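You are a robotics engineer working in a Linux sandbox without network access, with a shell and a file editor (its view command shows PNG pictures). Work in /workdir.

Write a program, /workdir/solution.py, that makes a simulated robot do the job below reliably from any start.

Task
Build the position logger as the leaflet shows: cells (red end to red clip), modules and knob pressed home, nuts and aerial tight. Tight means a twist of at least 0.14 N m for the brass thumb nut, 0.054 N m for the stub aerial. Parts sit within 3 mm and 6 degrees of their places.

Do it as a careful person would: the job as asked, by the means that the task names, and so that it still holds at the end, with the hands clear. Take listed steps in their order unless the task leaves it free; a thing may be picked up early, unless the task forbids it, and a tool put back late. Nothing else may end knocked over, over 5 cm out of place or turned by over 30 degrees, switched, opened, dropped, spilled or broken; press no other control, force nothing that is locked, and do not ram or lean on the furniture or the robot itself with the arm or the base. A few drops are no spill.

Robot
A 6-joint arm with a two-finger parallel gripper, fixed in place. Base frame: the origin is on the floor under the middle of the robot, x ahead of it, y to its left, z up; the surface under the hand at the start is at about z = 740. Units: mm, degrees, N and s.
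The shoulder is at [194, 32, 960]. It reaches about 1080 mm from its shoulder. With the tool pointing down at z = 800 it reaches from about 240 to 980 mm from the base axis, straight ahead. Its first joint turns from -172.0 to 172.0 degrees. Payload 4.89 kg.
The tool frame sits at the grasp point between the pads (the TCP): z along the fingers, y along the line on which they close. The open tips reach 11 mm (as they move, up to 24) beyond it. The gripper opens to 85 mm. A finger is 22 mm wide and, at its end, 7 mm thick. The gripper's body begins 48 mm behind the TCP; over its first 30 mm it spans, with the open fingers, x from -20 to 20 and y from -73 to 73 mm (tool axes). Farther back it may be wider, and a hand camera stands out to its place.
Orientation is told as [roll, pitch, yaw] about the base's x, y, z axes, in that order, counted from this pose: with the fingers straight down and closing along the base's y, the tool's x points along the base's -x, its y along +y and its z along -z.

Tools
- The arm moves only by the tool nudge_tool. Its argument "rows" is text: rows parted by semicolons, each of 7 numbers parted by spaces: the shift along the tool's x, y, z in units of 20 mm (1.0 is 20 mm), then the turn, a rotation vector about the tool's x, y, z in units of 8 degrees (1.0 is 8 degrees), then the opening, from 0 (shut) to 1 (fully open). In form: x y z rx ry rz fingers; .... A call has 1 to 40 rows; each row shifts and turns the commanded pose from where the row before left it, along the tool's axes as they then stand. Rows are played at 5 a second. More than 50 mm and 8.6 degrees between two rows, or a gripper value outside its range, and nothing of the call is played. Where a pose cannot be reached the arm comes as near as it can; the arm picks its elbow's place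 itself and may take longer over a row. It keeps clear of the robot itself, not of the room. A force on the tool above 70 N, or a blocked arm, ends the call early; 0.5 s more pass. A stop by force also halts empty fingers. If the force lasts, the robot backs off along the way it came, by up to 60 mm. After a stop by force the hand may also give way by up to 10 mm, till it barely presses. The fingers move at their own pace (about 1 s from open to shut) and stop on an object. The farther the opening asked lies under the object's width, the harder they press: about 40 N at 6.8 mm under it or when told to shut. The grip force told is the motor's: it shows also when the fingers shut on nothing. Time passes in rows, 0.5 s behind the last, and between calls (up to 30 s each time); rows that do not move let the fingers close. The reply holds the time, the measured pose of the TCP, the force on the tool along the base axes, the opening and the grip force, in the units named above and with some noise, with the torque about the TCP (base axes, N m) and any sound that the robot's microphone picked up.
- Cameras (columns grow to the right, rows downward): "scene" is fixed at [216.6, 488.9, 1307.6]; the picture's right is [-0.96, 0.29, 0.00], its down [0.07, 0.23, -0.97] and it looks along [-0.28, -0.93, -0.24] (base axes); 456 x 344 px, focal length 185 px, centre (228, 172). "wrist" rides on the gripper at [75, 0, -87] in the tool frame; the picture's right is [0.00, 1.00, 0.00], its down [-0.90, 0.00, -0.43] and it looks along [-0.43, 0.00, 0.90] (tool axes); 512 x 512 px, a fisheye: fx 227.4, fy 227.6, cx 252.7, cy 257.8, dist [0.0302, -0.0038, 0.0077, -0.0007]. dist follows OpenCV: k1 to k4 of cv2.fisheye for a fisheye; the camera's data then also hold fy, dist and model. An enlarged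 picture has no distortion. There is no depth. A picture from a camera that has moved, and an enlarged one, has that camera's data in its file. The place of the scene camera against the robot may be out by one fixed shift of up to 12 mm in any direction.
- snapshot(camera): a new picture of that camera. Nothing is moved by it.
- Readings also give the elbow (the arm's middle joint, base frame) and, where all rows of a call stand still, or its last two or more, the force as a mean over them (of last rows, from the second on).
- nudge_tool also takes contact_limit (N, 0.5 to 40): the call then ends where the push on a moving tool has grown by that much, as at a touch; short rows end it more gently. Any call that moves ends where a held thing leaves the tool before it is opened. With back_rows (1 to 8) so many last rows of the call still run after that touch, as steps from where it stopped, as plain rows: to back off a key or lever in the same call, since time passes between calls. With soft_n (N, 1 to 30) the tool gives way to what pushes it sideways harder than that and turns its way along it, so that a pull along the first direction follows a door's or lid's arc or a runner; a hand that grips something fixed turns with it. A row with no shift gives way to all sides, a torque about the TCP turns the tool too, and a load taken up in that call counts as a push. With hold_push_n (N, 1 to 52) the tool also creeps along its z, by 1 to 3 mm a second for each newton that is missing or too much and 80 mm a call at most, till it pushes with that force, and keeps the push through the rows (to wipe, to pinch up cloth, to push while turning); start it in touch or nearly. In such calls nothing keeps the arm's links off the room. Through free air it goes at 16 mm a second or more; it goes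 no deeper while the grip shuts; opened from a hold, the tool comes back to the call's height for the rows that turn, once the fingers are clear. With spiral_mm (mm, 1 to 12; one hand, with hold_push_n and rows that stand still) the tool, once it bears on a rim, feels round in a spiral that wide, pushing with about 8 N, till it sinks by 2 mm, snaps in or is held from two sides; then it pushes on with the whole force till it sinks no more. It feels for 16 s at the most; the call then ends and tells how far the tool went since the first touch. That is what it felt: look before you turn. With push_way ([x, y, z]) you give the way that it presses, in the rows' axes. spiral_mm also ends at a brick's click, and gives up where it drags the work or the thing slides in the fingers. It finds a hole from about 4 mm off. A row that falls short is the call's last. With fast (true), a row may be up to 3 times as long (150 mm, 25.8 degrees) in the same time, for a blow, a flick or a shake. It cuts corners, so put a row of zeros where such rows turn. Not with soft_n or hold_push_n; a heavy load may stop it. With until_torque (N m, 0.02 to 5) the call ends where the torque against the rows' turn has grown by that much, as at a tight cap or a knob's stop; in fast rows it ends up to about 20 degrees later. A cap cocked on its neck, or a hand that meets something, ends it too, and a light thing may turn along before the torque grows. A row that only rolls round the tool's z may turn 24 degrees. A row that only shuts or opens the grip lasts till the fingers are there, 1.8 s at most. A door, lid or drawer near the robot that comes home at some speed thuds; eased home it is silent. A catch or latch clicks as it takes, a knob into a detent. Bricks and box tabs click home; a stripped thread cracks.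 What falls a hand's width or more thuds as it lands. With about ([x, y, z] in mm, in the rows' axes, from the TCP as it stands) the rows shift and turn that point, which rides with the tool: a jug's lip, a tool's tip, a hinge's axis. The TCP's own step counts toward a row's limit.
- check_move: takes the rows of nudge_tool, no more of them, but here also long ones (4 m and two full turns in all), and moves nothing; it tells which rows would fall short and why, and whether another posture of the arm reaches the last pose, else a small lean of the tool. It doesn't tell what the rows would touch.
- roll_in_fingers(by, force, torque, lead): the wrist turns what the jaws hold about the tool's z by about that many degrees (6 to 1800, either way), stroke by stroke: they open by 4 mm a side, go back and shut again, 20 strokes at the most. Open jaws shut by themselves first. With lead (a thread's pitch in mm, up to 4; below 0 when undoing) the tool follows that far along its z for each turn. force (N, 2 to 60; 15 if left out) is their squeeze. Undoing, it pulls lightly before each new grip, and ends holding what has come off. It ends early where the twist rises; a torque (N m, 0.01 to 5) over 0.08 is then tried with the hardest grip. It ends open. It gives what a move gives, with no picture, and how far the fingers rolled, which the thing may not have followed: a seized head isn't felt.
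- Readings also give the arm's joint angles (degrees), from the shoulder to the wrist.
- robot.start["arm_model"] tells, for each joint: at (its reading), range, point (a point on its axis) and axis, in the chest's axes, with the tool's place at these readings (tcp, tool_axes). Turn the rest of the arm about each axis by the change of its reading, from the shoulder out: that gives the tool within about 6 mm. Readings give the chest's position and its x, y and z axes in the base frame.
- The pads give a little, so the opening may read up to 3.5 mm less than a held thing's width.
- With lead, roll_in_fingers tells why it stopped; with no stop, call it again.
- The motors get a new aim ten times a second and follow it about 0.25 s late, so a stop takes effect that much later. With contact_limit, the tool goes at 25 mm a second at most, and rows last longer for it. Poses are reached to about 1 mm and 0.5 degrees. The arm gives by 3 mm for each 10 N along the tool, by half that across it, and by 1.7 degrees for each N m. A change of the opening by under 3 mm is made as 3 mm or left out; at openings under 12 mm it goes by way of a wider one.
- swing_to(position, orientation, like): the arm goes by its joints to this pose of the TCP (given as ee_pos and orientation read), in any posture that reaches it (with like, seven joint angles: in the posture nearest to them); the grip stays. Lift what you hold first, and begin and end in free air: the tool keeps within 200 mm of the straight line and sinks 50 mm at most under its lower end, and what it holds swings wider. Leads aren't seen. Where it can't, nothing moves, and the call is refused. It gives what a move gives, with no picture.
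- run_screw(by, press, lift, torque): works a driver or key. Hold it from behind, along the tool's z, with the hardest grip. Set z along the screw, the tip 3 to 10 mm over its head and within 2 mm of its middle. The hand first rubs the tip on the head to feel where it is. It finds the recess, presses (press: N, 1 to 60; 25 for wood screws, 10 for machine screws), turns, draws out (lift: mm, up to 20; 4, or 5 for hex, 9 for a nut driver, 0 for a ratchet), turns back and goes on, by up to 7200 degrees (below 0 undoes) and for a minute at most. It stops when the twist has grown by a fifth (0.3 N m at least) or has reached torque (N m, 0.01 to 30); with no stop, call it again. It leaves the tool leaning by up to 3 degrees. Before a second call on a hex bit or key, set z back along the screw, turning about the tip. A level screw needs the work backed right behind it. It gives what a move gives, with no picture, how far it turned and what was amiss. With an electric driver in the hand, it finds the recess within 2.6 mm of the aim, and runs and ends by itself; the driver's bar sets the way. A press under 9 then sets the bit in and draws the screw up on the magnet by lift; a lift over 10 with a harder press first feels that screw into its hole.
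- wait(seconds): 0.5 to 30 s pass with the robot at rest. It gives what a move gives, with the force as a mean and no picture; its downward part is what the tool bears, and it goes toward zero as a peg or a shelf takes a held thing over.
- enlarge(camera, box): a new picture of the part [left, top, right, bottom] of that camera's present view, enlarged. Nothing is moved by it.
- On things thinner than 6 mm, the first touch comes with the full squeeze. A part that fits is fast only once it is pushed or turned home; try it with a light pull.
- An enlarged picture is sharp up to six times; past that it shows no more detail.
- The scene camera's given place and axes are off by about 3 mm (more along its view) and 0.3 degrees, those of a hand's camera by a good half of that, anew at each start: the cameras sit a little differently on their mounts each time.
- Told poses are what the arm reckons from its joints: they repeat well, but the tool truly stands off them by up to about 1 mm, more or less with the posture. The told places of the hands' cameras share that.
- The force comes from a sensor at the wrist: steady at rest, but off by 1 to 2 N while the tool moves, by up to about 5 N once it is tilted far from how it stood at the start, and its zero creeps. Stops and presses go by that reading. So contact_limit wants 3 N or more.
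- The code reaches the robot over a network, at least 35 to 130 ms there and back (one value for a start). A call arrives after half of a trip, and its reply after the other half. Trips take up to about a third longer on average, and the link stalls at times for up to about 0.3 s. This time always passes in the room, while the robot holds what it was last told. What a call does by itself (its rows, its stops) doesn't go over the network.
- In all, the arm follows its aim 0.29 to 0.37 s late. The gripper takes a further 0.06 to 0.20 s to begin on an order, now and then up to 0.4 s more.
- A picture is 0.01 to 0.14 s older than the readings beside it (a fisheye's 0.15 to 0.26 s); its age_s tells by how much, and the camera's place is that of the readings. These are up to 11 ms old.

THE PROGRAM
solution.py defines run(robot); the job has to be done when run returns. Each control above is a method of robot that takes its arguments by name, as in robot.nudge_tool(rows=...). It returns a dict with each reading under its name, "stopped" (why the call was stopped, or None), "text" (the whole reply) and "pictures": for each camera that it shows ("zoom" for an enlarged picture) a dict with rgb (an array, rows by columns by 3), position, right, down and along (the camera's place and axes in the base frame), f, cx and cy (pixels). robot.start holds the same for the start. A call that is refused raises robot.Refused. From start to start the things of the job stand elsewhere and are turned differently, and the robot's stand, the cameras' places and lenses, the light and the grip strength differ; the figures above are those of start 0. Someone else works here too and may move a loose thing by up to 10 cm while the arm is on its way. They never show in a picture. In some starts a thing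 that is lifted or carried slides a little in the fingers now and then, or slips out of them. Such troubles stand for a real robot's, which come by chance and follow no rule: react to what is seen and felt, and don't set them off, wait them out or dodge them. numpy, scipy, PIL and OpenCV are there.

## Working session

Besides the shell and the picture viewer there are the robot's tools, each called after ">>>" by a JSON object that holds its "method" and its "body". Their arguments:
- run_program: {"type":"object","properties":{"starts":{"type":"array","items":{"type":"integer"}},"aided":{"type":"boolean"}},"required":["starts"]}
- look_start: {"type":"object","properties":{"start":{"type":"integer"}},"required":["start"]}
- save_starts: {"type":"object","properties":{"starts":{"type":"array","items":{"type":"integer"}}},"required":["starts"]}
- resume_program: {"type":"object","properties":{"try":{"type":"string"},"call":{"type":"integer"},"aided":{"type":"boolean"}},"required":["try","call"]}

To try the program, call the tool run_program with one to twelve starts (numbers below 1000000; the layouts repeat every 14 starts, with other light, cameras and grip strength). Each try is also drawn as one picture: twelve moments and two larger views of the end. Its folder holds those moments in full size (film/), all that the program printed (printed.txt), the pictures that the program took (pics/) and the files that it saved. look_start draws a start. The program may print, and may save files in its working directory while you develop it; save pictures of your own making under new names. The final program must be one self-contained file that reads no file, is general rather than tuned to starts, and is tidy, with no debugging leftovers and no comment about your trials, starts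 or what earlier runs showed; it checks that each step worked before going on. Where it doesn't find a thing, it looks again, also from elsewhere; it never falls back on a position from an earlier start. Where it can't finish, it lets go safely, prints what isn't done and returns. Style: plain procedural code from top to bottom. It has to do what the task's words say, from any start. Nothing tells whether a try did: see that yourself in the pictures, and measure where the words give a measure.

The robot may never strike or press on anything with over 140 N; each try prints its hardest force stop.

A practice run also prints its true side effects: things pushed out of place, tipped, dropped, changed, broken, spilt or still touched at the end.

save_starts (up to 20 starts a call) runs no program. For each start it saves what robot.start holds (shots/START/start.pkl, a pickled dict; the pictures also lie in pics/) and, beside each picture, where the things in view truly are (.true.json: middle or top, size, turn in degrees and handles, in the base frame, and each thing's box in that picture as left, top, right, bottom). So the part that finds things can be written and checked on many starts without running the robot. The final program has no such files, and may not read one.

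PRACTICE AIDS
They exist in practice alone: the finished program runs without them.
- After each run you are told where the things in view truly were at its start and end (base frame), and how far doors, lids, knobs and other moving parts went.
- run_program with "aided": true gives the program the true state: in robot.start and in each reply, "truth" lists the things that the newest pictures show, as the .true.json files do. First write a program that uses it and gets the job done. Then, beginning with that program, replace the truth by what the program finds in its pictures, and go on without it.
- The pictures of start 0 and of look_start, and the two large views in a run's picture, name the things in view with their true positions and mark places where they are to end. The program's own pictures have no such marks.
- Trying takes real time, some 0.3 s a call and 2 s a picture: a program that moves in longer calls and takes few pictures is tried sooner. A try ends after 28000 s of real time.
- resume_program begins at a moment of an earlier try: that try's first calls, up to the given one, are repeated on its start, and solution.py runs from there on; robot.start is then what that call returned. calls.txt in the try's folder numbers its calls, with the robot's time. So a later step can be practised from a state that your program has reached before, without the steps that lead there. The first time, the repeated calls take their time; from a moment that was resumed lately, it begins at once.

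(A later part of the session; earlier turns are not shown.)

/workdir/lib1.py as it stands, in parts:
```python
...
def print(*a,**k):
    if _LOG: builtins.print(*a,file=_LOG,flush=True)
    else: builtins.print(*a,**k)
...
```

```bash
cd /workdir && cat > st.py <<'E'
import re,glob,sys,numpy as np
np.set_printoptions(precision=1,suppress=True,linewidth=200)
want=sys.argv[2].split(',')
for f in sorted(glob.glob(f'/workdir/runs/{sys.argv[1]}*/out.txt')):
    row=None
    for l in open(f):
        w=l.split()
        if len(w)<3: continue
        if w[2]=='STEP': kind=w[4]
        v=re.search(r'\[([^\]]*)\]',l); v=v and v.group(1).replace(',',' ').split()
        if w[2]=='touch' and not row: row=[f.split('/')[-2][4:].replace('start','s'),kind,w[0]]
        if row is None: continue
        if w[2] in('touch','spiral','unload'): row.append(w[2][0].upper()+'(%s)'%' '.join('%.1f'%float(x) for x in (v if w[2]!='touch' else v[2:])))
        if w[2]=='spiral':
            m=re.search(r'first touch: \[([^\]]*)\]',l); row.append('d%s'%m.group(1).split(',')[2].strip() if m else 'd?')
            if 'sank and bears' not in l: row.append('<'+l.split('stopped in row')[-1][3:50]+'>')
        if w[2] in('push','tips'): row.append(w[2][0]+w[3][0]+'%.1f'%float(v[2]))
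        if 'snap' in l and w[2]!='seated': row.append('SNAP')
        if w[2]=='roll': row.append('R%.1f'%float(v[2])+('*' if 'torque asked' in l else ''))
        if w[2]=='seated': row.append('seen(%s) t%s e%s'%(' '.join('%.1f'%float(x) for x in v),w[w.index('turned')+1],w[w.index('edge')+1]))
        if w[2]=='TROUBLE': row.append('TROUBLE')
        if w[2] in('seated','TROUBLE'):
            if row[1] in want: print(*row)
            row=None
E
python st.py 015 nut,aerial,knob,cover
```

```text
s1 cover 849 T(-0.5) seen(-0.8 -0.8 1.0) t0.36 e0.33
s1 nut 884 T(4.4) S(-0.2 -0.4 4.1) d-0.2 U(-0.1 -0.3 4.1) R817.0 R815.3 R814.2* seen(-0.7 -0.9 -0.1) t1.86 e0.54
s1 nut 939 T(5.8) S(-0.6 1.8 4.4) d-1.3 < 1773s    spiral [-0.56  1.76  4.39] F [10.7, -> U(-0.4 1.2 4.4) R817.6 R814.3 R814.2* seen(-1.3 0.7 -0.3) t0.66 e0.52
s1 nut 1018 T(4.5) S(-0.7 -0.8 4.1) d-0.4 U(-0.7 -0.7 4.1) R817.0 R815.5 R815.1* seen(-0.3 -0.3 -0.3) t0.23 e0.53
s1 nut 1124 T(5.0) S(-0.5 -0.8 4.9) d-0.2 U(-0.5 -0.8 4.9) R819.1 R818.7 R819.0* seen(-0.8 -0.7 -0.3) t2.24 e0.52
s1 aerial 1191 T(2.9) S(0.8 3.0 3.0) d0.0 U(0.8 3.0 2.9) R820.6 R820.1* seen(1.1 3.2 -1.6) t0.81 e0.49
s1 aerial 1229 T(7.0) S(-0.6 1.3 -0.9) d-7.5 U(-0.6 1.3 -0.9) R818.9* seen(0.0 1.3 -1.9) t0.51 e0.49
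s1 knob 1287 T(9.3) S(-0.2 -0.1 0.1) d-9.0 SNAP U(-0.2 -0.1 0.1) seen(-0.8 -0.3 -1.1) t0.28 e0.51
s2 cover 948 T(-0.9) seen(-1.3 -0.2 0.3) t0.58 e0.35
s2 nut 980 T(5.3) S(-0.1 -1.1 5.1) d-0.2 U(-0.1 -1.0 5.1) R818.4 R816.8 R816.6* seen(-0.6 0.3 -0.4) t1.50 e0.55
s2 nut 1017 T(6.2) S(-0.4 -1.3 5.9) d-0.2 U(-0.4 -1.2 5.9) R818.7 R817.3 R816.9* seen(-0.9 0.1 -0.6) t0.57 e0.55
s2 nut 1106 T(4.1) S(-1.2 -2.1 3.4) d-0.9 <7 2265s    spiral [-1.21 -2.13  3.44] F [-2.1, > U(-1.2 -2.1 3.4) R817.5 R816.5 R816.8* seen(-1.1 -0.4 -0.5) t0.28 e0.52
s2 nut 1181 T(6.6) S(-0.0 -0.2 6.2) d-0.2 U(-0.0 -0.2 6.2) R820.9 R819.4 R819.8* seen(-0.8 -0.9 -0.5) t0.83 e0.50
s2 aerial 1220 T(2.1) S(-0.7 0.5 2.3) d0.0 U(-0.7 0.5 2.3) R824.5 R824.4* seen(0.4 1.4 -2.2) t0.55 e0.50
s2 knob 1255 T(7.7) S(0.3 0.0 0.2) d-7.6 p2-0.3 p3-3.3 SNAP U(1.1 0.4 -3.1) seen(-0.3 0.3 -1.0) t1.29 e0.53
s4 cover 835 T(-0.2) seen(-1.2 -0.8 1.1) t0.58 e0.35
s4 nut 869 T(5.2) S(-0.2 -0.9 5.0) d-0.2 U(-0.2 -0.8 5.0) R818.2 R816.6 R816.4* seen(-0.4 0.3 -0.3) t1.71 e0.56
s4 nut 907 T(6.2) S(1.6 -0.1 5.3) d-0.9 U(1.6 -0.1 5.3) R817.7 R817.4 R817.2* seen(-0.1 -0.8 -0.2) t0.65 e0.53
s4 nut 944 T(7.2) S(-0.0 -0.7 5.2) d-0.3 U(0.1 -0.7 5.2) R817.6 R815.2 R814.8* seen(-0.3 -0.5 -0.2) t0.96 e0.54
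s4 nut 1004 T(4.0) S(0.8 -0.9 3.9) d-0.3 U(0.8 -0.8 3.9) R817.5 R816.6 R816.4* seen(-0.5 -0.5 -0.3) t2.16 e0.51
s4 aerial 1043 T(3.1) S(-0.2 2.3 2.9) d0.1 U(-0.1 2.3 2.9) R821.2 R821.3* seen(0.4 2.4 -1.8) t0.76 e0.49
s4 knob 1081 T(7.8) S(-0.9 3.9 0.8) d0.0 p2-0.2 p3-2.8 SNAP U(0.1 3.8 -2.6) seen(-0.5 1.7 -0.8) t1.16 e0.56
s5 cover 957 T(0.2) seen(-2.0 0.9 -0.2) t1.02 e0.33
s5 nut 990 T(5.1) S(-0.5 -2.5 4.9) d-0.1 U(-0.6 -2.5 4.9) R818.1 R816.9 R816.8* seen(-1.0 -1.1 -0.0) t1.59 e0.55
s5 nut 1029 T(4.6) S(0.3 -1.3 4.1) d-0.1 U(0.3 -1.3 4.1) R817.6 R816.0 R815.9* seen(-0.5 -0.2 0.7) t0.76 e0.50
s5 nut 1068 T(6.1) S(-0.5 -3.8 4.6) d-1.5 <9 2267s    spiral [-0.52 -3.78  4.64] F [6.2, 0> U(-0.5 -3.8 4.7) R818.8 R817.6 R817.6* seen(0.1 -1.2 0.1) t1.28 e0.52
s5 nut 1125 T(5.2) S(0.9 -1.1 5.1) d-0.3 U(0.9 -1.1 5.1) R817.2 R816.6 R816.8* seen(-1.3 0.5 0.1) t1.13 e0.53
s5 aerial 1162 T(2.9) S(-0.1 0.3 2.7) d-0.2 <3 2774s    spiral [-0.06  0.33  2.67] F [5.1, 3> U(0.1 -1.0 2.5) R820.9 R820.6* seen(0.8 0.8 -1.4) t0.53 e0.52
s5 knob 1195 T(9.9) S(-0.4 -2.5 -0.2) d-10.1 SNAP U(-0.5 -2.4 -0.2) seen(-0.6 -0.8 -0.2) t1.18 e0.55
s6 cover 728 T(0.1) seen(-1.6 -0.4 0.8) t0.62 e0.36
s6 nut 761 T(5.5) S(-0.4 -0.8 5.0) d-0.2 U(-0.4 -0.8 5.0) R819.3 R817.6 R817.3* seen(-1.0 -1.0 -0.5) t1.60 e0.53
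s6 nut 800 T(5.7) S(0.2 -0.0 5.5) d-0.2 U(0.2 -0.0 5.5) R818.7 R818.1 R817.5* seen(-0.9 0.6 -0.2) t0.81 e0.52
s6 nut 839 T(4.7) S(0.4 -0.9 4.4) d-0.2 U(0.3 -0.8 4.4) R817.6 R816.2 R816.2* seen(-0.2 -0.5 -0.2) t0.36 e0.48
s6 nut 897 T(5.1) S(-0.6 -0.6 4.7) d-0.3 U(-0.5 -0.6 4.7) R817.3 R814.7 R814.1* seen(-1.1 -0.2 -0.6) t0.35 e0.48
s6 aerial 934 T(3.0) S(-0.1 0.6 3.0) d0.0 U(-0.1 0.6 3.0) R820.8 R819.8* seen(-0.1 1.4 -1.3) t0.56 e0.50
s6 knob 966 T(7.6) S(-0.3 -0.3 -1.0) d-8.3 SNAP U(-0.1 -0.3 -1.0) seen(-0.6 -0.1 -0.8) t0.73 e0.51
s7 cover 776 T(8.3) S(-1.3 -1.1 -1.0) d-0.4 < 1430s    spiral [-1.26 -1.15 -0.98] F [7.5, 4.> T(-1.0) seen(-1.2 -1.7 0.5) t0.13 e0.37
s7 nut 810 T(5.1) S(-1.3 0.6 4.8) d0.0 U(-1.3 0.6 4.8) R816.9 R814.5 R814.7* seen(-1.0 -0.7 -0.1) t1.44 e0.53
s7 nut 849 T(5.1) S(-0.7 -1.2 4.9) d-0.1 U(-0.7 -1.2 4.9) R818.7 R817.9 R818.1* seen(-0.9 -0.1 -0.4) t0.95 e0.52
s7 nut 885 T(5.2) S(-0.3 -1.0 5.0) d-0.1 U(-0.3 -0.9 5.0) R818.2 R817.5 R817.4* seen(-0.3 -0.9 -0.4) t0.61 e0.54
s7 nut 961 T(4.9) S(-0.4 -1.1 4.6) d-0.3 U(-0.5 -1.1 4.6) R818.9 R817.8 R817.9* seen(-1.0 -0.6 -0.4) t0.38 e0.52
s7 aerial 1000 T(3.6) S(-0.1 0.7 3.6) d0.0 U(-0.2 0.7 3.6) R821.7 R820.8* seen(0.1 1.0 -1.6) t0.33 e0.52
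s7 knob 1039 T(1.1) S(-4.4 -1.1 1.0) d0.2 p2-0.4 SNAP U(-3.3 -1.1 -0.3) seen(-2.0 -1.6 -0.2) t1.47 e0.55
```

```bash
cd /workdir && wc -l src/*.py && cat src/a_geometry.py src/f_arm.py
```

```text
   79 src/a_geometry.py
   47 src/b_world.py
  118 src/c_camera.py
  147 src/d_models.py
  240 src/e_fit.py
  220 src/f_arm.py
  210 src/g_survey.py
  274 src/h_handling.py
  227 src/i_job.py
   82 src/z_dev.py
 1644 total
import types

import cv2
import numpy as np
from scipy import ndimage
from scipy.optimize import least_squares
from scipy.spatial.transform import Rotation

S = types.SimpleNamespace()
X, Y, Z = np.eye(3)

# ---------------------------------------------------------------- the kit
# Board frame: u along the labels, v towards the cell holders, z as in the base frame.
TABLE, TRAY, BOARD = 740.0, 750.0, 759.5
TABLE_FRONT, LEAFLET_FOOT = -255, 115
TRAY_OUTLINE = (0, -55, 620, 300)
PADS = {  # middle u, v, module width, depth, colour
    "radio": (61.0, 2.0, 26, 22, "yellow"),
    "receiver": (23.8, 2.0, 26, 26, "white"),
    "compass": (-10.3, 2.0, 20, 22, "purple"),
    "controller": (-58.5, 2.0, 46, 22, "teal"),
    "encoder": (45.0, -46.2, 24, 26, "black"),
    "screen": (-8.3, -46.2, 35, 33, "blue"),
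    "charger": (-58.5, -46.2, 22, 24, "red"),
}
CELL_SEATS = [(-42, 47), (42, 47)]
STUDS = [(-95, 60), (95, 60), (95, -60), (-95, -60)]
AERIAL_POST, HANDLE = (92, 2), (-8, 22)
# Middle u, v, width, depth and top of what is fixed to the tray, then of the board and what it bears.
HOLDERS = ([(170, v, width, 13, 756) for v, width in ((45, 19), (-15, 24), (-75, 21))]
           + [(245, v, width, 13, 756) for v, width in ((45, 32), (-15, 29), (-75, 21), (-140, 27))]
           + [(u, v, 4, 4, 758.5) for u in (5, 47, 89, 131) for v in (-117, -167)]
           + [(180, v, 4, 4, 758.5) for v in (-127, -173)]
           + [(u, v, 6, 4, 757) for u in (-94, -46) for v in (-104.5, -127.5, -150.5, -173.5)]
           + [(-215, v, 100, 10, 762) for v in (10, -120)])
FITTINGS = ([(0, 0, 210, 140, BOARD), (0, 0, 124, 158, BOARD), (0, 0, 228, 84, BOARD)]
            + [(u, v, 0.65 * width + 2, 9, 767.5) for u, v, width, _, _ in PADS.values()]
            + [(u, v, 68, 12, 762) for u, v in CELL_SEATS]
            + [(u + side, v, 8, 24, 770.5) for u, v in CELL_SEATS for side in (-24, 24)]
            + [(u + side, v, 3, 16, 776.5) for u, v in CELL_SEATS for side in (-34, 34)]
            + [(u, v, 5, 5, 794.5) for u, v in STUDS + [AERIAL_POST]])


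# ---------------------------------------------------------------- geometry
def rot(axis, degrees):
    return Rotation.from_rotvec(np.multiply.outer(np.radians(degrees), axis)).as_matrix()


def unit(v):
    return v / (np.linalg.norm(v, axis=-1, keepdims=True) + 1e-12)


def angle(a, b):
    return np.degrees(np.arccos(np.clip(np.sum(a * b, -1), -1, 1)))


def heading(v):
    return np.degrees(np.arctan2(v[..., 1], v[..., 0]))


def tool_axes(rpy):
    return Rotation.from_euler("xyz", rpy, degrees=True).as_matrix() @ np.diag([-1.0, 1, -1])


def world(u, v, z):
    """Board frame to base frame."""
    return np.stack(np.broadcast_arrays(u, v, z), -1) @ S.board_axes.T + S.board_origin


def on_board(points):
    """Base frame to board frame."""
    return (points - S.board_origin) @ S.board_axes


def set_board(x, y, lift, yaw):
    S.board = np.array([x, y, lift, yaw])
    S.board_origin, S.board_axes = S.board[:3], rot(Z, yaw)




# ---------------------------------------------------------------- the arm
class Trouble(Exception):
    """A step did not go as meant."""


SHOULDER = np.array([60.0, 0, 960])
UPPER_ARM, FOREARM, SIDE_STEP, WRIST, TOOL = 425, 392, 134, 100, 242
JOINT_RANGES = np.array([[-165, -90, 10, -60, 20, -168], [165, 108, 156, 268, 160, 168]])
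DOWN = np.diag([-1.0, 1, -1])
CAMERA, CAMERA_LEAN = np.array([75.1, 0, -87.33]), 25.5
FULL_OPENING, PLAY, TIGHT_PLAY = 85, 8, 4.5
# Points on a finger: along the tool's x, back from the tip, its thickness there, and how far through that.
FINGER = np.array([(x, 0, 7, through) for x in np.linspace(-11, 11, 7) for through in (0.1, 0.55, 1)]
                  + [(x, back, thick, through) for back, thick in ((4, 7), (9, 7), (15, 10), (22, 13), (30, 15), (39, 23), (48, 31))
                     for x in (-11, 0, 11) for through in (0.1, 0.55, 1)])
BODY = np.array([(x, y, -48) for x in (-20, 0, 20) for y in np.linspace(-73, 73, 9)]
                + [(x, y, z) for x in (-38, 38) for y in (-42, -20, 0, 20, 42) for z in (-70, -100, -140)]
                + [CAMERA + 27 * d for d in directions(24)])


def posture(points, axes):
    """Joint angles for poses of the tool (NaN out of reach), and the middles of the wrist's joints."""
    along = axes[..., 2]
    outer = points - TOOL * along - SHOULDER
    with np.errstate(invalid="ignore"):
        swing = np.arctan2(outer[..., 1], outer[..., 0]) - np.arcsin(SIDE_STEP / np.hypot(outer[..., 0], outer[..., 1]))
        ahead = np.stack([np.cos(swing), np.sin(swing), 0 * swing], -1)
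        side = np.cross(Z, ahead)
        link = unit(np.cross(side, along))
        inner = outer + WRIST * link
        far, high = (inner * ahead).sum(-1), inner[..., 2]
        elbow = np.arccos((far**2 + high**2 - UPPER_ARM**2 - FOREARM**2) / (2 * UPPER_ARM * FOREARM))
        lift = np.arctan2(far, high) - np.arctan2(FOREARM * np.sin(elbow), UPPER_ARM + FOREARM * np.cos(elbow))
        bend = lift + elbow - np.arctan2(link[..., 2], -(link * ahead).sum(-1))
        roll = np.arctan2((np.cross(link, axes[..., 0]) * along).sum(-1), (link * axes[..., 0]).sum(-1))
        joints = np.stack([swing, lift, elbow, bend, np.arccos((along * side).sum(-1)), roll], -1)
    return np.degrees(joints), np.nan_to_num(np.stack([outer, inner, inner - SIDE_STEP * side], -2)) + SHOULDER


def axes_at(joints):
    swing, lift, elbow, bend, tilt, roll = np.moveaxis(joints, -1, 0)
    return rot(Z, swing) @ rot(Y, lift + elbow - bend) @ rot(-X, tilt) @ rot(Y, roll) @ np.array([-X, Z, Y])


def reachable(points, axes):
    """Whether the arm gets there, and a little higher, with its wrist clear of the room and of itself."""
    joints, wrist = posture(points, axes)
    good = ((joints > JOINT_RANGES[0]) & (joints < JOINT_RANGES[1])).all(-1) & (posture(points + 60 * Z, axes)[0][..., 2] > 5)
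    good &= np.hypot(*np.moveaxis(wrist[..., 0, :2] - SHOULDER[:2], -1, 0)) > 270
    return good & ((wrist[..., 2] > 860) & (height_over(S.wide_heights, wrist) > 70) & (on_board(wrist)[..., 1] < 210)).all(-1)


def effort(points, axes):
    """How far the joints have to turn to get there."""
    return np.nan_to_num(abs(posture(points, axes)[0] - posture(S.point, S.axes)[0]).max(-1), nan=360)


def fingertip(gap):
    """How far the tips stand beyond the TCP."""
    return np.sqrt(57.15**2 - (gap / 2 - 4.9)**2) - 32.85


def finger_points(width, play=PLAY, samples=FINGER):
    """Points on both fingers in the tool's frame, as they open and shut round a thing that wide."""
    width = np.asarray(width, float)[..., None]
    x, back, thick, through = samples.T
    x, y, z = np.broadcast_arrays(x, width / 2 + through * (thick + play / 2), fingertip(width) - back)
    return np.concatenate([np.stack([x, y, z], -1), np.stack([x, -y, z], -1)], -2)


def lowest_over(heights, shape, points, axes):
    return height_over(heights, shape @ np.swapaxes(axes, -1, -2) + points[..., None, :]).min(-1)


def clearance(points, axes, width):
    return np.minimum(lowest_over(S.near_heights, finger_points(width), points, axes),
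                      lowest_over(S.wide_heights, BODY, points, axes) - 2)


def tight_clearance(points, axes, width):
    return np.minimum(lowest_over(S.heights, finger_points(width, TIGHT_PLAY), points, axes),
                      lowest_over(S.wide_heights, BODY, points, axes))


def act(control, **arguments):
    """Calls a control of the robot, keeps its readings and notices a part that is lost."""
    try:
        reply = getattr(S.robot, control)(**arguments)
    except S.robot.Refused as refusal:
        S.point, S.axes = measured()
        raise Trouble(f"the robot refused: {refusal}")
    if "ee_pos" in reply:
        S.reading = reply
        S.snapped |= "snap" in reply["text"]
        if reply["stopped"]:
            S.point, S.axes = measured()
        if S.held and reply["finger_gap"] < S.held.width - 6:
            S.held = None
            raise Trouble("the part left the fingers")
    return reply


def measured():
    return np.array(S.reading["ee_pos"]), tool_axes(S.reading["orientation"])


def play(rows, **options):
    """Plays rows of shift and turn at the present opening; returns why they were stopped, if they were."""
    for first in range(0, len(rows), 40):
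        text = "; ".join(" ".join(f"{value:.5f}" for value in (*row, S.opening / FULL_OPENING)) for row in rows[first:first + 40])
        stopped = act("nudge_tool", rows=text, **options)["stopped"]
        if stopped and not options:
            raise Trouble(stopped)
        if stopped:
            return stopped


def follow(poses, step=45, still=0, **options):
    """Moves the tool through the poses in rows of at most step mm."""
    rows = []
    for point, axes in poses:
        turn = Rotation.from_matrix(S.axes.T @ axes).as_rotvec(degrees=True)
        count = int(np.ceil(max(np.linalg.norm(point - S.point) / step, np.linalg.norm(turn) / 8.3) - 0.001))
        for i in range(count):
            here = S.axes @ Rotation.from_rotvec(turn * i / count, degrees=True).as_matrix()
            rows.append(np.r_[(point - S.point) @ here / 20, turn / 8] / count)
        S.point, S.axes = point, axes
    return play(rows + [np.zeros(6)] * still, **options)


def shift(by, step, **options):
    return follow([(S.point + by, S.axes)], step, **options)


def set_opening(opening):
    S.opening = min(opening, FULL_OPENING)
    play([np.zeros(6)] * 2)


def travel(point, axes, opening=None, still=0):
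    """Goes to the pose over everything in the way, and stays as much above it as is needed to be clear."""
    opening = S.opening if opening is None else opening
    start, end = posture(S.point, S.axes)[0], posture(point, axes)[0]
    step = 30 if S.held else 44
    count = int(max(np.linalg.norm(point - S.point) / step, np.nan_to_num(abs(end - start)).max() / 8)) + 2
    share = np.linspace(0, 1, count)[:, None]
    points = S.point + (point - S.point) * share
    if np.isnan(start).any():
        turns = S.axes @ Rotation.from_rotvec(Rotation.from_matrix(S.axes.T @ axes).as_rotvec() * share).as_matrix()
    else:
        turns = axes_at(start + (end - start) * share)
    gap = S.reading["finger_gap"]
    shape = np.r_[finger_points(np.linspace(gap, gap if S.held else opening, 3)).reshape(-1, 3), BODY]
    if S.held:
        shape = np.r_[shape, S.models[S.held.kind].edges[::5] @ S.held.axes.T + S.held.origin]
    floor = TRAY + 20 if np.linalg.norm((point - S.point)[:2]) > 50 else TABLE
    lift = np.maximum(10 - lowest_over(np.maximum(S.wide_heights, floor), shape, points, turns), 0)
    lift[1:-1] = ndimage.maximum_filter1d(lift, 5)[1:-1]
    lift[[0, -1]] = np.maximum(lift[[0, -1]], np.minimum(lift[[1, -2]], 60)) if count > 2 else lift.max()
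    if opening != S.opening and lift[0] > 0:
        shift(lift[0] * Z, 20)
    S.opening = opening
    follow(list(zip(points + lift[:, None] * Z, turns)), step + 1, still)


def trim(point, axes, step=8):
    """Goes to a pose close by, and makes up for what the arm falls short of it."""
    follow([(point, axes)], step, still=2)
    for _ in range(3):
        at, turned = measured()
        if np.linalg.norm(at - point) < 0.4 and abs(turned - axes).max() < 0.006:
            break
        S.point, S.axes = point + 0.85 * (at - point), turned
        follow([(point, axes)], step, still=2)


def touch_down(point, axes):
    """Sinks to just under the pose, or till it bears; returns how far above the pose that is."""
    for _ in range(4):
        before = measured()[0][2]
        if not follow([(point - 1.5 * Z, axes)], 1.5, contact_limit=4) or before - S.point[2] < 1 or S.point[2] < point[2] + 0.7:
            break
    return measured()[0][2] - point[2]


def push(force, rows=8, **options):
    """Presses along the tool with that force."""
    stopped = play([np.zeros(6)] * rows, hold_push_n=force, **options)
    S.point, S.axes = measured()
    return stopped


def zoom(pixel, half):
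    left, top = np.round(np.clip(pixel - half, 0, 511 - 2 * half)).astype(int).tolist()
    return act("enlarge", camera="wrist", box=[left, top, left + 2 * half, top + 2 * half])["pictures"]["zoom"]


def look(target, distance, side, lean, field, raised=0):
    """An enlarged picture of target, field mm to each side, from as near the asked side and lean as the arm gets."""
    more_lean, swing, back = np.mgrid[0:50:5, 0:91:15, 0:180:12].reshape(3, -1)
    inward = (heading(target - SHOULDER) - side + 180) % 360 - 180
    axes = rot(Z, side + np.clip(inward, -swing, swing)) @ rot(Y, CAMERA_LEAN - lean - more_lean) @ DOWN
    points = target - axes @ CAMERA - axes @ rot(Y, -CAMERA_LEAN) @ Z * (distance + back)[:, None]
    good = reachable(points, axes) & (points[:, 2] > 842) & (clearance(points, axes, FULL_OPENING) > 16)
    if not good.any():
        raise Trouble("no view of the place")
    best = np.where(good, more_lean + 0.4 * swing + 0.12 * back, np.inf).argmin()
    travel(points[best], axes[best], FULL_OPENING, still=3)
    half = int(S.lens["f"] * np.arctan(field / (distance + back[best]))) + 1
    return zoom(np.array([S.lens["cx"], S.lens["cy"] - raised]), half)


def close_views(middle, field=40, distance=210):
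    outward = heading(middle - SHOULDER)
    sides = [(outward - 45, 35), (outward, 5), (outward + 45, 35)]
    if np.sin(np.radians(heading(-S.axes[:, 0]) - outward)) > 0:
        sides.reverse()
    return [calibrated(look(middle, distance, side, lean, field)) for side, lean in sides]
```

```bash
cd /workdir && cat src/h_handling.py src/i_job.py
```

```text
# ---------------------------------------------------------------- planning a grasp
# Diameter, and the stretch of its axis, by which a round part is held.
ROUND_GRIPS = {"cell": (18.3, 20, 44), "pillar": (10.5, 0, 24), "nut": (19.1, 5, 14), "knob": (17.2, 0, 16), "aerial": (13.3, 0, 24)}
# How far the tips reach past the middle of that stretch when the part goes to its seat: first and second choice.
SEATING_DEPTHS = {"cell": (6, 4), "pillar": (3, -2), "nut": (5, 3), "knob": (3.5, 0), "aerial": (7.5, 5), "cover": (8, 6)}
SKEWS = [(a, b) for a in (-20, -10, 0, 10, 20) for b in (-20, -10, 0, 10, 20) if np.hypot(a, b) < 23]


def grip_lines(kind, seating):
    """The ways to close on a part: direction, width, middle and half of the line that the pads bear on, cost."""
    if kind == "cover":
        return [(way, 14, np.array([*HANDLE, 19]), 27 * X, 0) for way in (Y, -Y)]
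    if kind in PADS:
        _, _, width, depth, _ = PADS[kind]
        return ([(way, depth, 11.15 * Z, width / 2 * X, 0) for way in (Y, -Y)]
                + [(way, width, 11.15 * Z, depth / 2 * Y, 2 if seating else 0.3) for way in (X, -X)])
    diameter, low, high = ROUND_GRIPS[kind]
    lines = [(way, diameter, (low + high) / 2 * Z, (high - low) / 2 * Z, 0) for way in rot(Z, np.arange(0, 360, 15)) @ Y]
    by_the_ends = not seating and kind in ("pillar", "nut", "knob")
    return lines + [(way, high, high / 2 * Z, 4 * X, 3) for way in (Z, -Z)] * by_the_ends


def chosen(grasps, which):
    return types.SimpleNamespace(**{name: values[which] for name, values in vars(grasps).items()})


def way_out(axes):
    """The most upward direction in the plane of the pads."""
    return unit(Z - axes[..., 1] * axes[..., 2:, 1])


def grasps_along(part, grip_line, skew, pitch, depth, aside):
    """Grasps on one grip line: pitched about the closing direction, reaching past its middle, and set off to the side.

    axes and point are the tool's pose in the part's frame once it is held. With a skew the
    fingers meet the part at that slant, and turn it as they shut."""
    closing, width, middle, half, cost = grip_line
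    along = rot(closing, pitch) @ (-Z if abs(closing[2]) < 0.5 else X)
    across = np.cross(closing, along)
    slant = Rotation.from_rotvec(skew[0] * unit(half) + skew[1] * np.cross(closing, unit(half)), degrees=True).as_matrix()
    lean, slope = angle(along @ (part.axes @ slant).T, -Z), abs((part.axes @ slant @ closing)[2])
    lines = (np.linspace(-1, 1, 21)[:, None] * half + np.array([closing, -closing])[:, None] * width / 2) @ slant
    overlap = np.where(abs(lines @ across.T - aside) < 10, depth - lines @ along.T, 0)
    covered = (overlap > 0.8).mean(1).min(0) * 2 * np.linalg.norm(half)
    cost += (lean / 35)**2 + 12 * slope**2 + abs(aside) / 5 + (depth.max() - depth) / 8 + np.hypot(*skew) / 6
    cost += np.maximum(14 - covered, 0) / 4 + 3 * np.maximum(2.8 - overlap.max(1).min(0), 0)
    keep = (lean < 64) & (slope < 0.62) & (covered > 4)
    axes = np.stack([across, np.broadcast_to(closing, along.shape), along], -1)[keep]
    offset = (along * (depth - fingertip(width))[:, None] + across * aside[:, None])[keep]
    return dict(axes=axes, point=middle + offset, width=np.full(len(axes), float(width)), cost=cost[keep],
                tool_axes=part.axes @ slant @ axes, tool_point=part.origin + (middle + offset @ slant.T) @ part.axes.T,
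                span=np.full(len(axes), max(width, 2 * abs(lines @ closing).max())))


def possible_grasps(part, seating, skews=((0, 0),)):
    """The grasps by which a part can be taken where it lies, the best first."""
    if seating:
        pitches = (-90, 90) if part.kind == "cell" else (0,)
        depths, shifts = SEATING_DEPTHS.get(part.kind, (5.2, 3.3)), (0, -4, 4) if part.kind in (*PADS, "cell") else (0,)
    else:
        pitches, depths, shifts = np.arange(0, 360, 7.5), (7, 5, 3, 2, 1, 0, -1, -3, -5, -7), np.arange(-12, 13, 3)
    choices = [grid.ravel() for grid in np.meshgrid(pitches, depths, shifts)]
    families = [grasps_along(part, line, skew, *choices) for line in grip_lines(part.kind, seating) for skew in skews]
    grasps = types.SimpleNamespace(**{name: np.concatenate([family[name] for family in families]) for name in families[0]})
    update_heights(without=part)
    tips = finger_points(grasps.span, TIGHT_PLAY, FINGER[[0, 20]])
    grasps = chosen(grasps, lowest_over(S.heights, tips, grasps.tool_point, grasps.tool_axes) > 0)
    grasps = chosen(grasps, reachable(grasps.tool_point, grasps.tool_axes))
    grasps = chosen(grasps, np.argsort(grasps.cost)[:20000])
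    points, axes = grasps.tool_point, grasps.tool_axes
    room, tight = (np.minimum(gauge(points, axes, grasps.span), gauge(points + 10 * way_out(axes), axes, grasps.span))
                   for gauge in (clearance, tight_clearance))
    crowded = lowest_over(S.wide_heights, finger_points(grasps.span), points, axes) < 0
    grasps.opening = grasps.span + np.where(room > 0, PLAY, TIGHT_PLAY)
    grasps.cost += 4 * (room <= 0) + np.maximum(2.5 - np.where(room > 0, room, tight), 0) + 0.6 * crowded + effort(points, axes) / 250
    for point, turned in S.failed_grasps:
        grasps.cost += 3 * np.exp(-np.sum((points - point)**2, 1) / 200 - np.sum((axes - turned)**2, (1, 2)) / 0.3)
    update_heights()
    order = np.argsort(grasps.cost)
    return chosen(grasps, order[room[order] > 0.8] if seating else order[tight[order] > 0])


def plan_seating(part, seat):
    """A grasp, and the tool's pose at the seat, that put the part in with the tool upright; None if there is none."""
    if part.kind != "cell" and angle(part.axes[:, 2], Z) > 12:
        return None
    turns = rot(Z, np.arange(0, 360, 15) if part.kind in ROUND_GRIPS else [0])
    goals = S.board_axes @ rot(Y, 90 * (part.kind == "cell")) @ turns
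    grasps = possible_grasps(part, True)
    which, goal = np.nonzero((goals[None] @ grasps.axes[:, None])[..., 2, 2] < -0.999)
    grasps = chosen(grasps, which)
    points, axes = world(*seat) + np.einsum("nij,nj->ni", goals[goal], grasps.point), goals[goal] @ grasps.axes
    update_heights(without=part)
    good = reachable(points, axes) & (clearance(points, axes, grasps.width) > 1)
    crowded = lowest_over(S.wide_heights, finger_points(grasps.width), points, axes) < 0
    update_heights()
    if not good.any():
        return None
    best = np.where(good, grasps.cost + 0.4 * crowded + abs(posture(points, axes)[0][:, 5]) / 150, np.inf).argmin()
    return chosen(grasps, best), points[best], axes[best]


def free_spots():
    """A few open places on the tray, well within reach."""
    room = cv2.distanceTransform((S.near_heights == TRAY).astype(np.uint8) & rectangle(0, -55, 590, 270), cv2.DIST_L2, 5)
    reach = np.linalg.norm(world(GRID_U, GRID_V, 0)[..., :2] - SHOULDER[:2], axis=-1)
    merit = np.minimum(room, 36) - abs(reach - 650) / 40 - np.maximum(reach - 800, 0) / 4 - 100 * (room < 14)
    spots = []
    for _ in range(6):
        cell = np.unravel_index(merit.argmax(), merit.shape)
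        spots.append(world(GRID_U[cell], GRID_V[cell], TRAY))
        merit[np.hypot(GRID_U - GRID_U[cell], GRID_V - GRID_V[cell]) < 45] = -np.inf
    return np.array(spots)


def plan_setting_down(kind, grasps):
    """The grasp, and the tool's pose at a free spot, that leave the part as nearly upright as can be; and their cost."""
    model, leans = S.models[kind], np.arange(-60, 61, 7.5)
    level = rot(Y, leans) @ DOWN
    ups = np.einsum("gij,lj->gli", grasps.axes, level[:, 2])
    tcp_height = np.einsum("gli,gi->gl", ups, grasps.point) - (ups @ model.corners.T).min(-1)
    room = tcp_height + np.minimum((finger_points(grasps.width) @ level[:, 2].T).min(1), (BODY @ level[:, 2].T).min(0) - 2)
    tilt = abs(angle(ups, Z) - 90 * (kind == "cell"))
    cost = np.interp(tilt, [0, 7.5, 16, 30, 100, 120, 180], [0, 2.5, 5, 14, 17, 22, 45]) + grasps.cost[:, None]
    cost += (leans / 35)**2 + np.maximum(3 - room, 0) / 2 + 1000 * (room < 1.3)
    spots, yaws = free_spots(), rot(Z, np.arange(0, 360, 15))
    rank, yaw = (grid.ravel() for grid in np.mgrid[:len(spots), :len(yaws)])
    for g, lean in zip(*np.unravel_index(np.argsort(cost, axis=None)[:400], cost.shape)):
        grasp, axes = chosen(grasps, g), yaws[yaw] @ level[lean]
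        points = spots[rank] + axes @ ((grasp.point - model.middle) @ grasp.axes)
        points[:, 2] = spots[0, 2] + tcp_height[g, lean]
        good = reachable(points, axes) & (clearance(points, axes, grasp.width) > 1)
        if good.any():
            joints = posture(points, axes)[0]
            outward = (axes @ grasp.axes[2] * unit((points - SHOULDER) * [1, 1, 0])).sum(1)
            awkward = 25 * rank + abs(joints[:, 5]) / 3 + abs(joints[:, 4] - 90) / 3 + 150 * abs(outward + 0.2) * (tilt[g, lean] > 25)
            best = np.where(good, awkward, np.inf).argmin()
            note("set down: tilt", tilt[g, lean], "lean", leans[lean], "room", room[g, lean], "at", on_board(spots[rank[best]]))  #D
            return cost[g, lean], grasp, points[best], axes[best]
    return None


def tidied(part):
    """The part's pose with a slight tilt taken as none, and a round part's y axis level."""
    axes = part.axes
    if part.kind == "pillar" and axes[2, 2] < 0:
        axes = axes @ rot(X, 180)
    if angle(axes[:, 2], Z) < 4:
        axes = rot(Z, heading(axes[:, 0]))
    if part.kind in ROUND_GRIPS:
        axes = frames(axes[:, 2])
    model = S.models[part.kind]
    sunk = -height_over(S.support[0], (model.corners - model.middle) @ axes.T + part.middle).min()
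    part.middle = part.middle + np.clip(sunk, 0, 2) * Z
    part.axes, part.origin = axes, part.middle - axes @ model.middle
    return part


# ---------------------------------------------------------------- taking and leaving parts
def reach_for(grasp):
    """Brings the open fingers round a part."""
    point, axes = grasp.tool_point, grasp.tool_axes
    out = way_out(axes)
    travel(point + 16 * out, axes, grasp.opening)
    if follow([(point + 16 * out, axes), (point + 0.5 * out, axes)], 4, contact_limit=6) and (S.point - point) @ out > 2.5:
        raise Trouble("the fingers met something on their way down")
    trim(point, axes)


def pick(part, grasp):
    point, axes = grasp.tool_point, grasp.tool_axes
    note("pick lean", angle(axes[:, 2], -Z), "width", grasp.width, "opening", grasp.opening, "cost", grasp.cost, "grasp", grasp.point)  #D
    S.failed_grasps.append((point, axes))
    reach_for(grasp)
    error = (measured()[0] - point) @ axes * [1, 0, 1]
    set_opening(0)
    note("gap", S.reading["finger_gap"], "F", S.reading["ft_force"])  #D
    if not grasp.width - 4 < S.reading["finger_gap"] < grasp.span + 2:
        raise Trouble("the fingers did not close on the part")
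    S.failed_grasps.pop()
    S.held = placed(part.kind, grasp.axes.T, -grasp.point @ grasp.axes - error)
    S.held.width, S.held.taken_at = grasp.width, (point, axes)
    S.loose = [other for other in S.loose if other is not part]
    update_heights()
    shift(9 * way_out(axes), 3)


def in_hand():
    point, axes = measured()
    return placed(S.held.kind, axes @ S.held.axes, point + axes @ S.held.origin)


def slide_in_fingers():
    """Looks at the held part; if it has slid or turned, takes its place in the fingers from that and returns True."""
    (point, axes), expected = measured(), in_hand()
    lens = dict(S.lens, eye=point + axes @ CAMERA, axes=S.camera_axes @ axes.T)
    half = min(int((S.models[expected.kind].radius + 14) * 1.75), 150)
    view = calibrated(zoom(project(lens, expected.middle), half))
    across = np.cross(axes[:, 1], unit(expected.middle - view["eye"]))
    freedom = np.array([[*across, 0, 0, 0], [*axes[:, 1] / 4, 0, 0, 0], [0, 0, 0, *axes[:, 1]]])
    seen = refine(expected.kind, [view], expected.axes, expected.middle, freedom, masked=False)
    slide = (seen.middle - expected.middle) @ across
    turn = Rotation.from_matrix(seen.axes @ expected.axes.T).as_rotvec(degrees=True) @ axes[:, 1]
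    note("in hand", expected.kind, "slide", slide, "y", (seen.middle - expected.middle) @ axes[:, 1], "turn", turn, "edge", seen.edge, "gap", S.reading["finger_gap"], keep=([view], seen))  #D
    if expected.kind == "cover" or abs(slide) < 2 and abs(turn) < 8:
        return False
    down = -way_out(axes)
    middle = expected.middle + slide * (down / (down @ across) if abs(down @ across) > 0.35 else across)
    S.held.axes = axes.T @ seen.axes
    S.held.origin = (middle - point) @ axes - S.held.axes @ S.models[expected.kind].middle
    return True


def let_go():
    """Opens the fingers just enough and rises; the part is loose again where it was left."""
    part, width = in_hand(), S.held.width
    S.held, S.last_moved = None, part
    S.loose.append(part)
    update_heights()
    set_opening(width + PLAY)
    shift(8 * Z, 4)
    return part


def set_down():
    """Leaves the held part at a free spot, as nearly upright as can be, or the cover where it came from."""
    for tries_left in (2, 1, 0):
        grasp = types.SimpleNamespace(axes=S.held.axes.T[None], point=-(S.held.origin @ S.held.axes)[None],
                                      width=np.array([S.held.width]), cost=np.zeros(1))
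        plan = S.held.kind != "cover" and plan_setting_down(S.held.kind, grasp)
        point, axes = plan[2:] if plan else S.held.taken_at
        travel(point + 6 * Z, axes, still=2)
        if slide_in_fingers() and tries_left:
            continue
        height = touch_down(point, axes)
        note("down", height, S.reading["stopped"] and "touch", S.reading["ft_force"])  #D
        if height < 5 or not tries_left:
            break
        u, v, _ = on_board(in_hand().middle)
        S.clutter[rectangle(u, v, 40, 40)] = TRAY + height
        update_heights()
    let_go()


def stand_up(part):
    """Moves a part that cannot go straight to its seat to a free spot, turning it upright as far as the hand can."""
    twins = [part]
    if part.kind == "pillar" and part.axes[2, 2] < 0.5:
        twins.append(placed("pillar", part.axes @ rot(X, 180), 2 * part.middle - part.origin))
    plans = []
    for twin in twins:
        part.axes, part.origin = twin.axes, twin.origin
        grasps = possible_grasps(part, False)
        if grasps.cost.min(initial=99) > 4:
            grasps = possible_grasps(part, False, SKEWS)
        plan = len(grasps.cost) and plan_setting_down(part.kind, chosen(grasps, slice(3000)))
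        plans += [plan] if plan else []
    if not plans:
        raise Trouble(f"the {part.kind} cannot be taken where it lies")
    pick(part, min(plans, key=lambda plan: plan[0])[1])
    set_down()


def free_the_hand():
    """After trouble: backs off upward, and sets down what is still held."""
    S.point, S.axes = measured()
    if S.held:
        shift(6 * Z, 2)
        set_down()
    else:
        set_opening(max(S.opening, S.reading["finger_gap"] + PLAY * (S.opening == 0)))
        shift(12 * Z, 4)


# ---------------------------------------------------------------- fitting the parts
COVER_LEVEL = BOARD + 24
STEPS = ([("cell", (u - 33, v, 770.5)) for u, v in CELL_SEATS]
         + [(name, (u, v, BOARD)) for name, (u, v, *_) in PADS.items()]
         + [("pillar", (u, v, BOARD)) for u, v in STUDS]
         + [("cover", (0, 0, COVER_LEVEL))]
         + [("nut", (u, v, COVER_LEVEL + 3)) for u, v in STUDS]
         + [("aerial", (*AERIAL_POST, 788.5)), ("knob", (*PADS["encoder"][:2], 789))])
# How far above its seat a part first meets what takes it, and how far at most once it has entered.
ENTRIES = {"cell": (17, 14), "pillar": (35, 3), "cover": (15, 3), "nut": (8, 6.7), "aerial": (6, 4.7), "knob": (10, 8),
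           **{name: (10, 7) for name in PADS}}
# Lead of the thread in mm, and the twist to tighten it to in N m.
THREADS = {"nut": (0.8, 0.22), "aerial": (0.7, 0.08)}


def height_above(point):
    return measured()[0][2] - point[2]


def lower(point, axes):
    """Brings the held part over its seat and down till it touches."""
    over = point + (ENTRIES[S.held.kind][0] + 3) * Z
    travel(over, axes, still=2)
    if slide_in_fingers():
        raise Trouble("the part has slid in the fingers")
    for tries_left in (1, 0):
        if follow([(over, axes)], 4, contact_limit=5) and not tries_left:
            raise Trouble("the part met something above its seat")
    trim(over, axes)
    S.snapped = False
    touch_down(point, axes)
    state("touch", point)  #D


def feel_in(point, force, radius):
    """Feels round under a light push until the held part has entered its seat."""
    push(force, 4, spiral_mm=radius)
    state("spiral", point)  #D
    if not S.snapped and height_above(point) > ENTRIES[S.held.kind][1]:
        raise Trouble(f"the {S.held.kind} did not enter its seat")


def press_with_fingertips(kind, seat, axes):
    """Presses on the top of a part with the shut fingers."""
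    top = 9.1 * Z + 33 * S.board_axes[:, 0] if kind == "cell" else S.models[kind].corners[:, 2].max() * Z
    point = world(*seat) + top - fingertip(0) * Z
    travel(point + (ENTRIES[kind][0] + 6) * Z, axes)
    set_opening(0)
    touch_down(point, axes)
    state("tips touch", point)  #D
    push(50, 12)
    state("tips push", point)  #D
    push(1)
    shift(10 * Z, 5)


def press_home(kind, seat, point, axes):
    """Puts in a cell, a module or the knob, and presses until it snaps."""
    lower(point, axes)
    if not S.snapped:
        feel_in(point, 12, 3)
    for force in (20, 32):
        if not S.snapped:
            push(force)
            state(f"push {force}", point)  #D
    push(1)
    state("unload", point)  #D
    let_go()
    if not S.snapped:
        press_with_fingertips(kind, seat, axes)


def slip_on(kind, point, axes):
    """Lowers a pillar or the cover over the studs."""
    lower(point, axes)
    for _ in range(2):
        if height_above(point) > ENTRIES[kind][1]:
            push(6, 4, spiral_mm=4)
            state("spiral", point)  #D
            touch_down(np.r_[S.point[:2], point[2]], S.axes)
            state("touch", point)  #D
    if height_above(point) > ENTRIES[kind][1]:
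        raise Trouble(f"the {kind} did not go over its studs")
    let_go()


def tighten(kind):
    """Turns the nut or the aerial that is between the fingers until it is tight."""
    lead, torque = THREADS[kind]
    for _ in range(3):
        text = act("roll_in_fingers", by=1800, lead=lead, torque=torque)["text"]
        S.point, S.axes = measured()
        S.opening = S.reading["finger_gap"]
        note("roll", on_board(S.point), S.opening, [l for l in text.split("\n") if "roll" in l or "twist" in l or "heard" in l or "stopped" in l])  #D
        if "torque asked" in text:
            shift(8 * Z, 4)
            return
        if "nothing" in text:
            break
    raise Trouble(f"the {kind} did not come tight")


def screw_on(kind, point, axes):
    """Sets a nut or the aerial on its thread and tightens it."""
    lower(point, axes)
    feel_in(point, 8, 3)
    push(1)
    state("unload", point)  #D
    S.loose.append(in_hand())
    S.held, S.last_moved = None, S.loose[-1]
    update_heights()
    tighten(kind)


def seat_axes(kind):
    return S.board_axes @ rot(Y, 90 * (kind == "cell"))


def misplacement(part, seat):
    """How far a part stands from its seat sideways and upward, and how far it is turned."""
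    goal = placed(part.kind, seat_axes(part.kind), world(*seat))
    turned = angle(part.axes.T, goal.axes.T)[2 if part.kind in ROUND_GRIPS else 0:].max()
    return np.linalg.norm((part.middle - goal.middle)[:2]), (part.middle - goal.middle)[2], turned


def seated(kind, seat):
    """Looks whether a part of this kind is in its seat."""
    expected = placed(kind, seat_axes(kind), world(*seat))
    views = close_views(expected.middle, 150, 290) if kind == "cover" else close_views(expected.middle, 44)
    seen = refine(kind, views, expected.axes, expected.middle)
    aside, above, turned = misplacement(seen, seat)
    note("seated", kind, (seen.middle - expected.middle) @ S.board_axes, "turned", turned, "edge", seen.edge, "col", seen.colour, "snap", S.snapped, keep=(views, seen))  #D
    return seen.edge > 0.22 and aside < 3 and abs(above) < 3 and turned < 6


def put_in(part, seat):
    """Brings a part one step nearer to its seat; returns whether it should be in by now."""
    kind, plan = part.kind, plan_seating(part, seat)
    if not plan:
        stand_up(part)
        return False
    grasp, point, axes = plan
    aside, above, turned = misplacement(part, seat)
    if aside < 2.5 and above < ENTRIES[kind][1] and turned < 10:
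        if kind in THREADS:
            reach_for(grasp)
            tighten(kind)
        elif kind not in ("pillar", "cover"):
            press_with_fingertips(kind, seat, axes)
        return True
    pick(part, grasp)
    if kind in THREADS:
        screw_on(kind, point, axes)
    elif kind in ("pillar", "cover"):
        slip_on(kind, point, axes)
    else:
        press_home(kind, seat, point, axes)
    return True


def fit(kind, seat):
    """Does one step of the leaflet; returns whether it is done."""
    S.board_looks, S.failed_grasps, troubles = board_tile().looks, [], 0
    for _ in range(16):
        try:
            S.last_moved = tidied(find(kind, seat))
            if not put_in(S.last_moved, seat):
                continue
            if not seated(kind, seat):
                raise Trouble(f"the {kind} is not in its seat")
            S.loose = [part for part in S.loose if part is not S.last_moved]
            S.fitted.append(placed(kind, seat_axes(kind), world(*seat)))
            update_heights()
            return True
        except Trouble as trouble:
            print(f"{kind}: {trouble}")
            note("TROUBLE", kind, trouble)  #D
            troubles += 1
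            try:
                free_the_hand()
            except Trouble as trouble:
                print(f"{kind}: {trouble}")
            if troubles == 6:
                break
    return False


def prepare(robot):
    S.robot, S.reading, S.lens = robot, robot.start, robot.start["pictures"]["wrist"]
    S.point, S.axes = measured()
    S.opening, S.held, S.snapped = FULL_OPENING, None, False
    S.last_moved, S.board_looks = None, None
    S.mount, S.camera_shift = np.zeros(6), S.lens["position"] - S.point - S.axes @ CAMERA
    S.camera_axes = np.array([S.lens["right"], S.lens["down"], S.lens["along"]]) @ S.axes
    S.paints = {name: paint_table(palette) for name, palette in PAINTS.items()}
    S.models = {kind: build_model(solids) for kind, solids in SOLIDS.items()}
    S.kinds, S.loose, S.fitted = [kind for kind, _ in STEPS], [], []
    S.kit = kit_heights()
    S.board_area = grown((S.kit >= BOARD) & rectangle(0, 0, 240, 170), 5)
    S.clutter = np.clip(TABLE + 1.1 * (GRID_V - LEAFLET_FOOT), 812, 1020).astype(np.float32)
    update_heights()


def run(robot):
    robot = logged(robot)  #D
    prepare(robot)
    done = 0
    try:
        done = resume()  #D
        if not done:  #D
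            locate_board()  #D
            survey()  #D
        #F locate_board()
        #F survey()
        while done < len(STEPS) and checkpoint(done) and fit(*STEPS[done]):  #D
        #F while done < len(STEPS) and fit(*STEPS[done]):
            done += 1
        look(world(0, 0, BOARD), 300, S.board[3] + 90, 15, 150)
    except Trouble as trouble:
        print(trouble)
    note("END", done)  #D
    if done < len(STEPS):
        print("Not done:", ", ".join(kind for kind, _ in STEPS[done:]))
    else:
        print("The position logger is built.")
```

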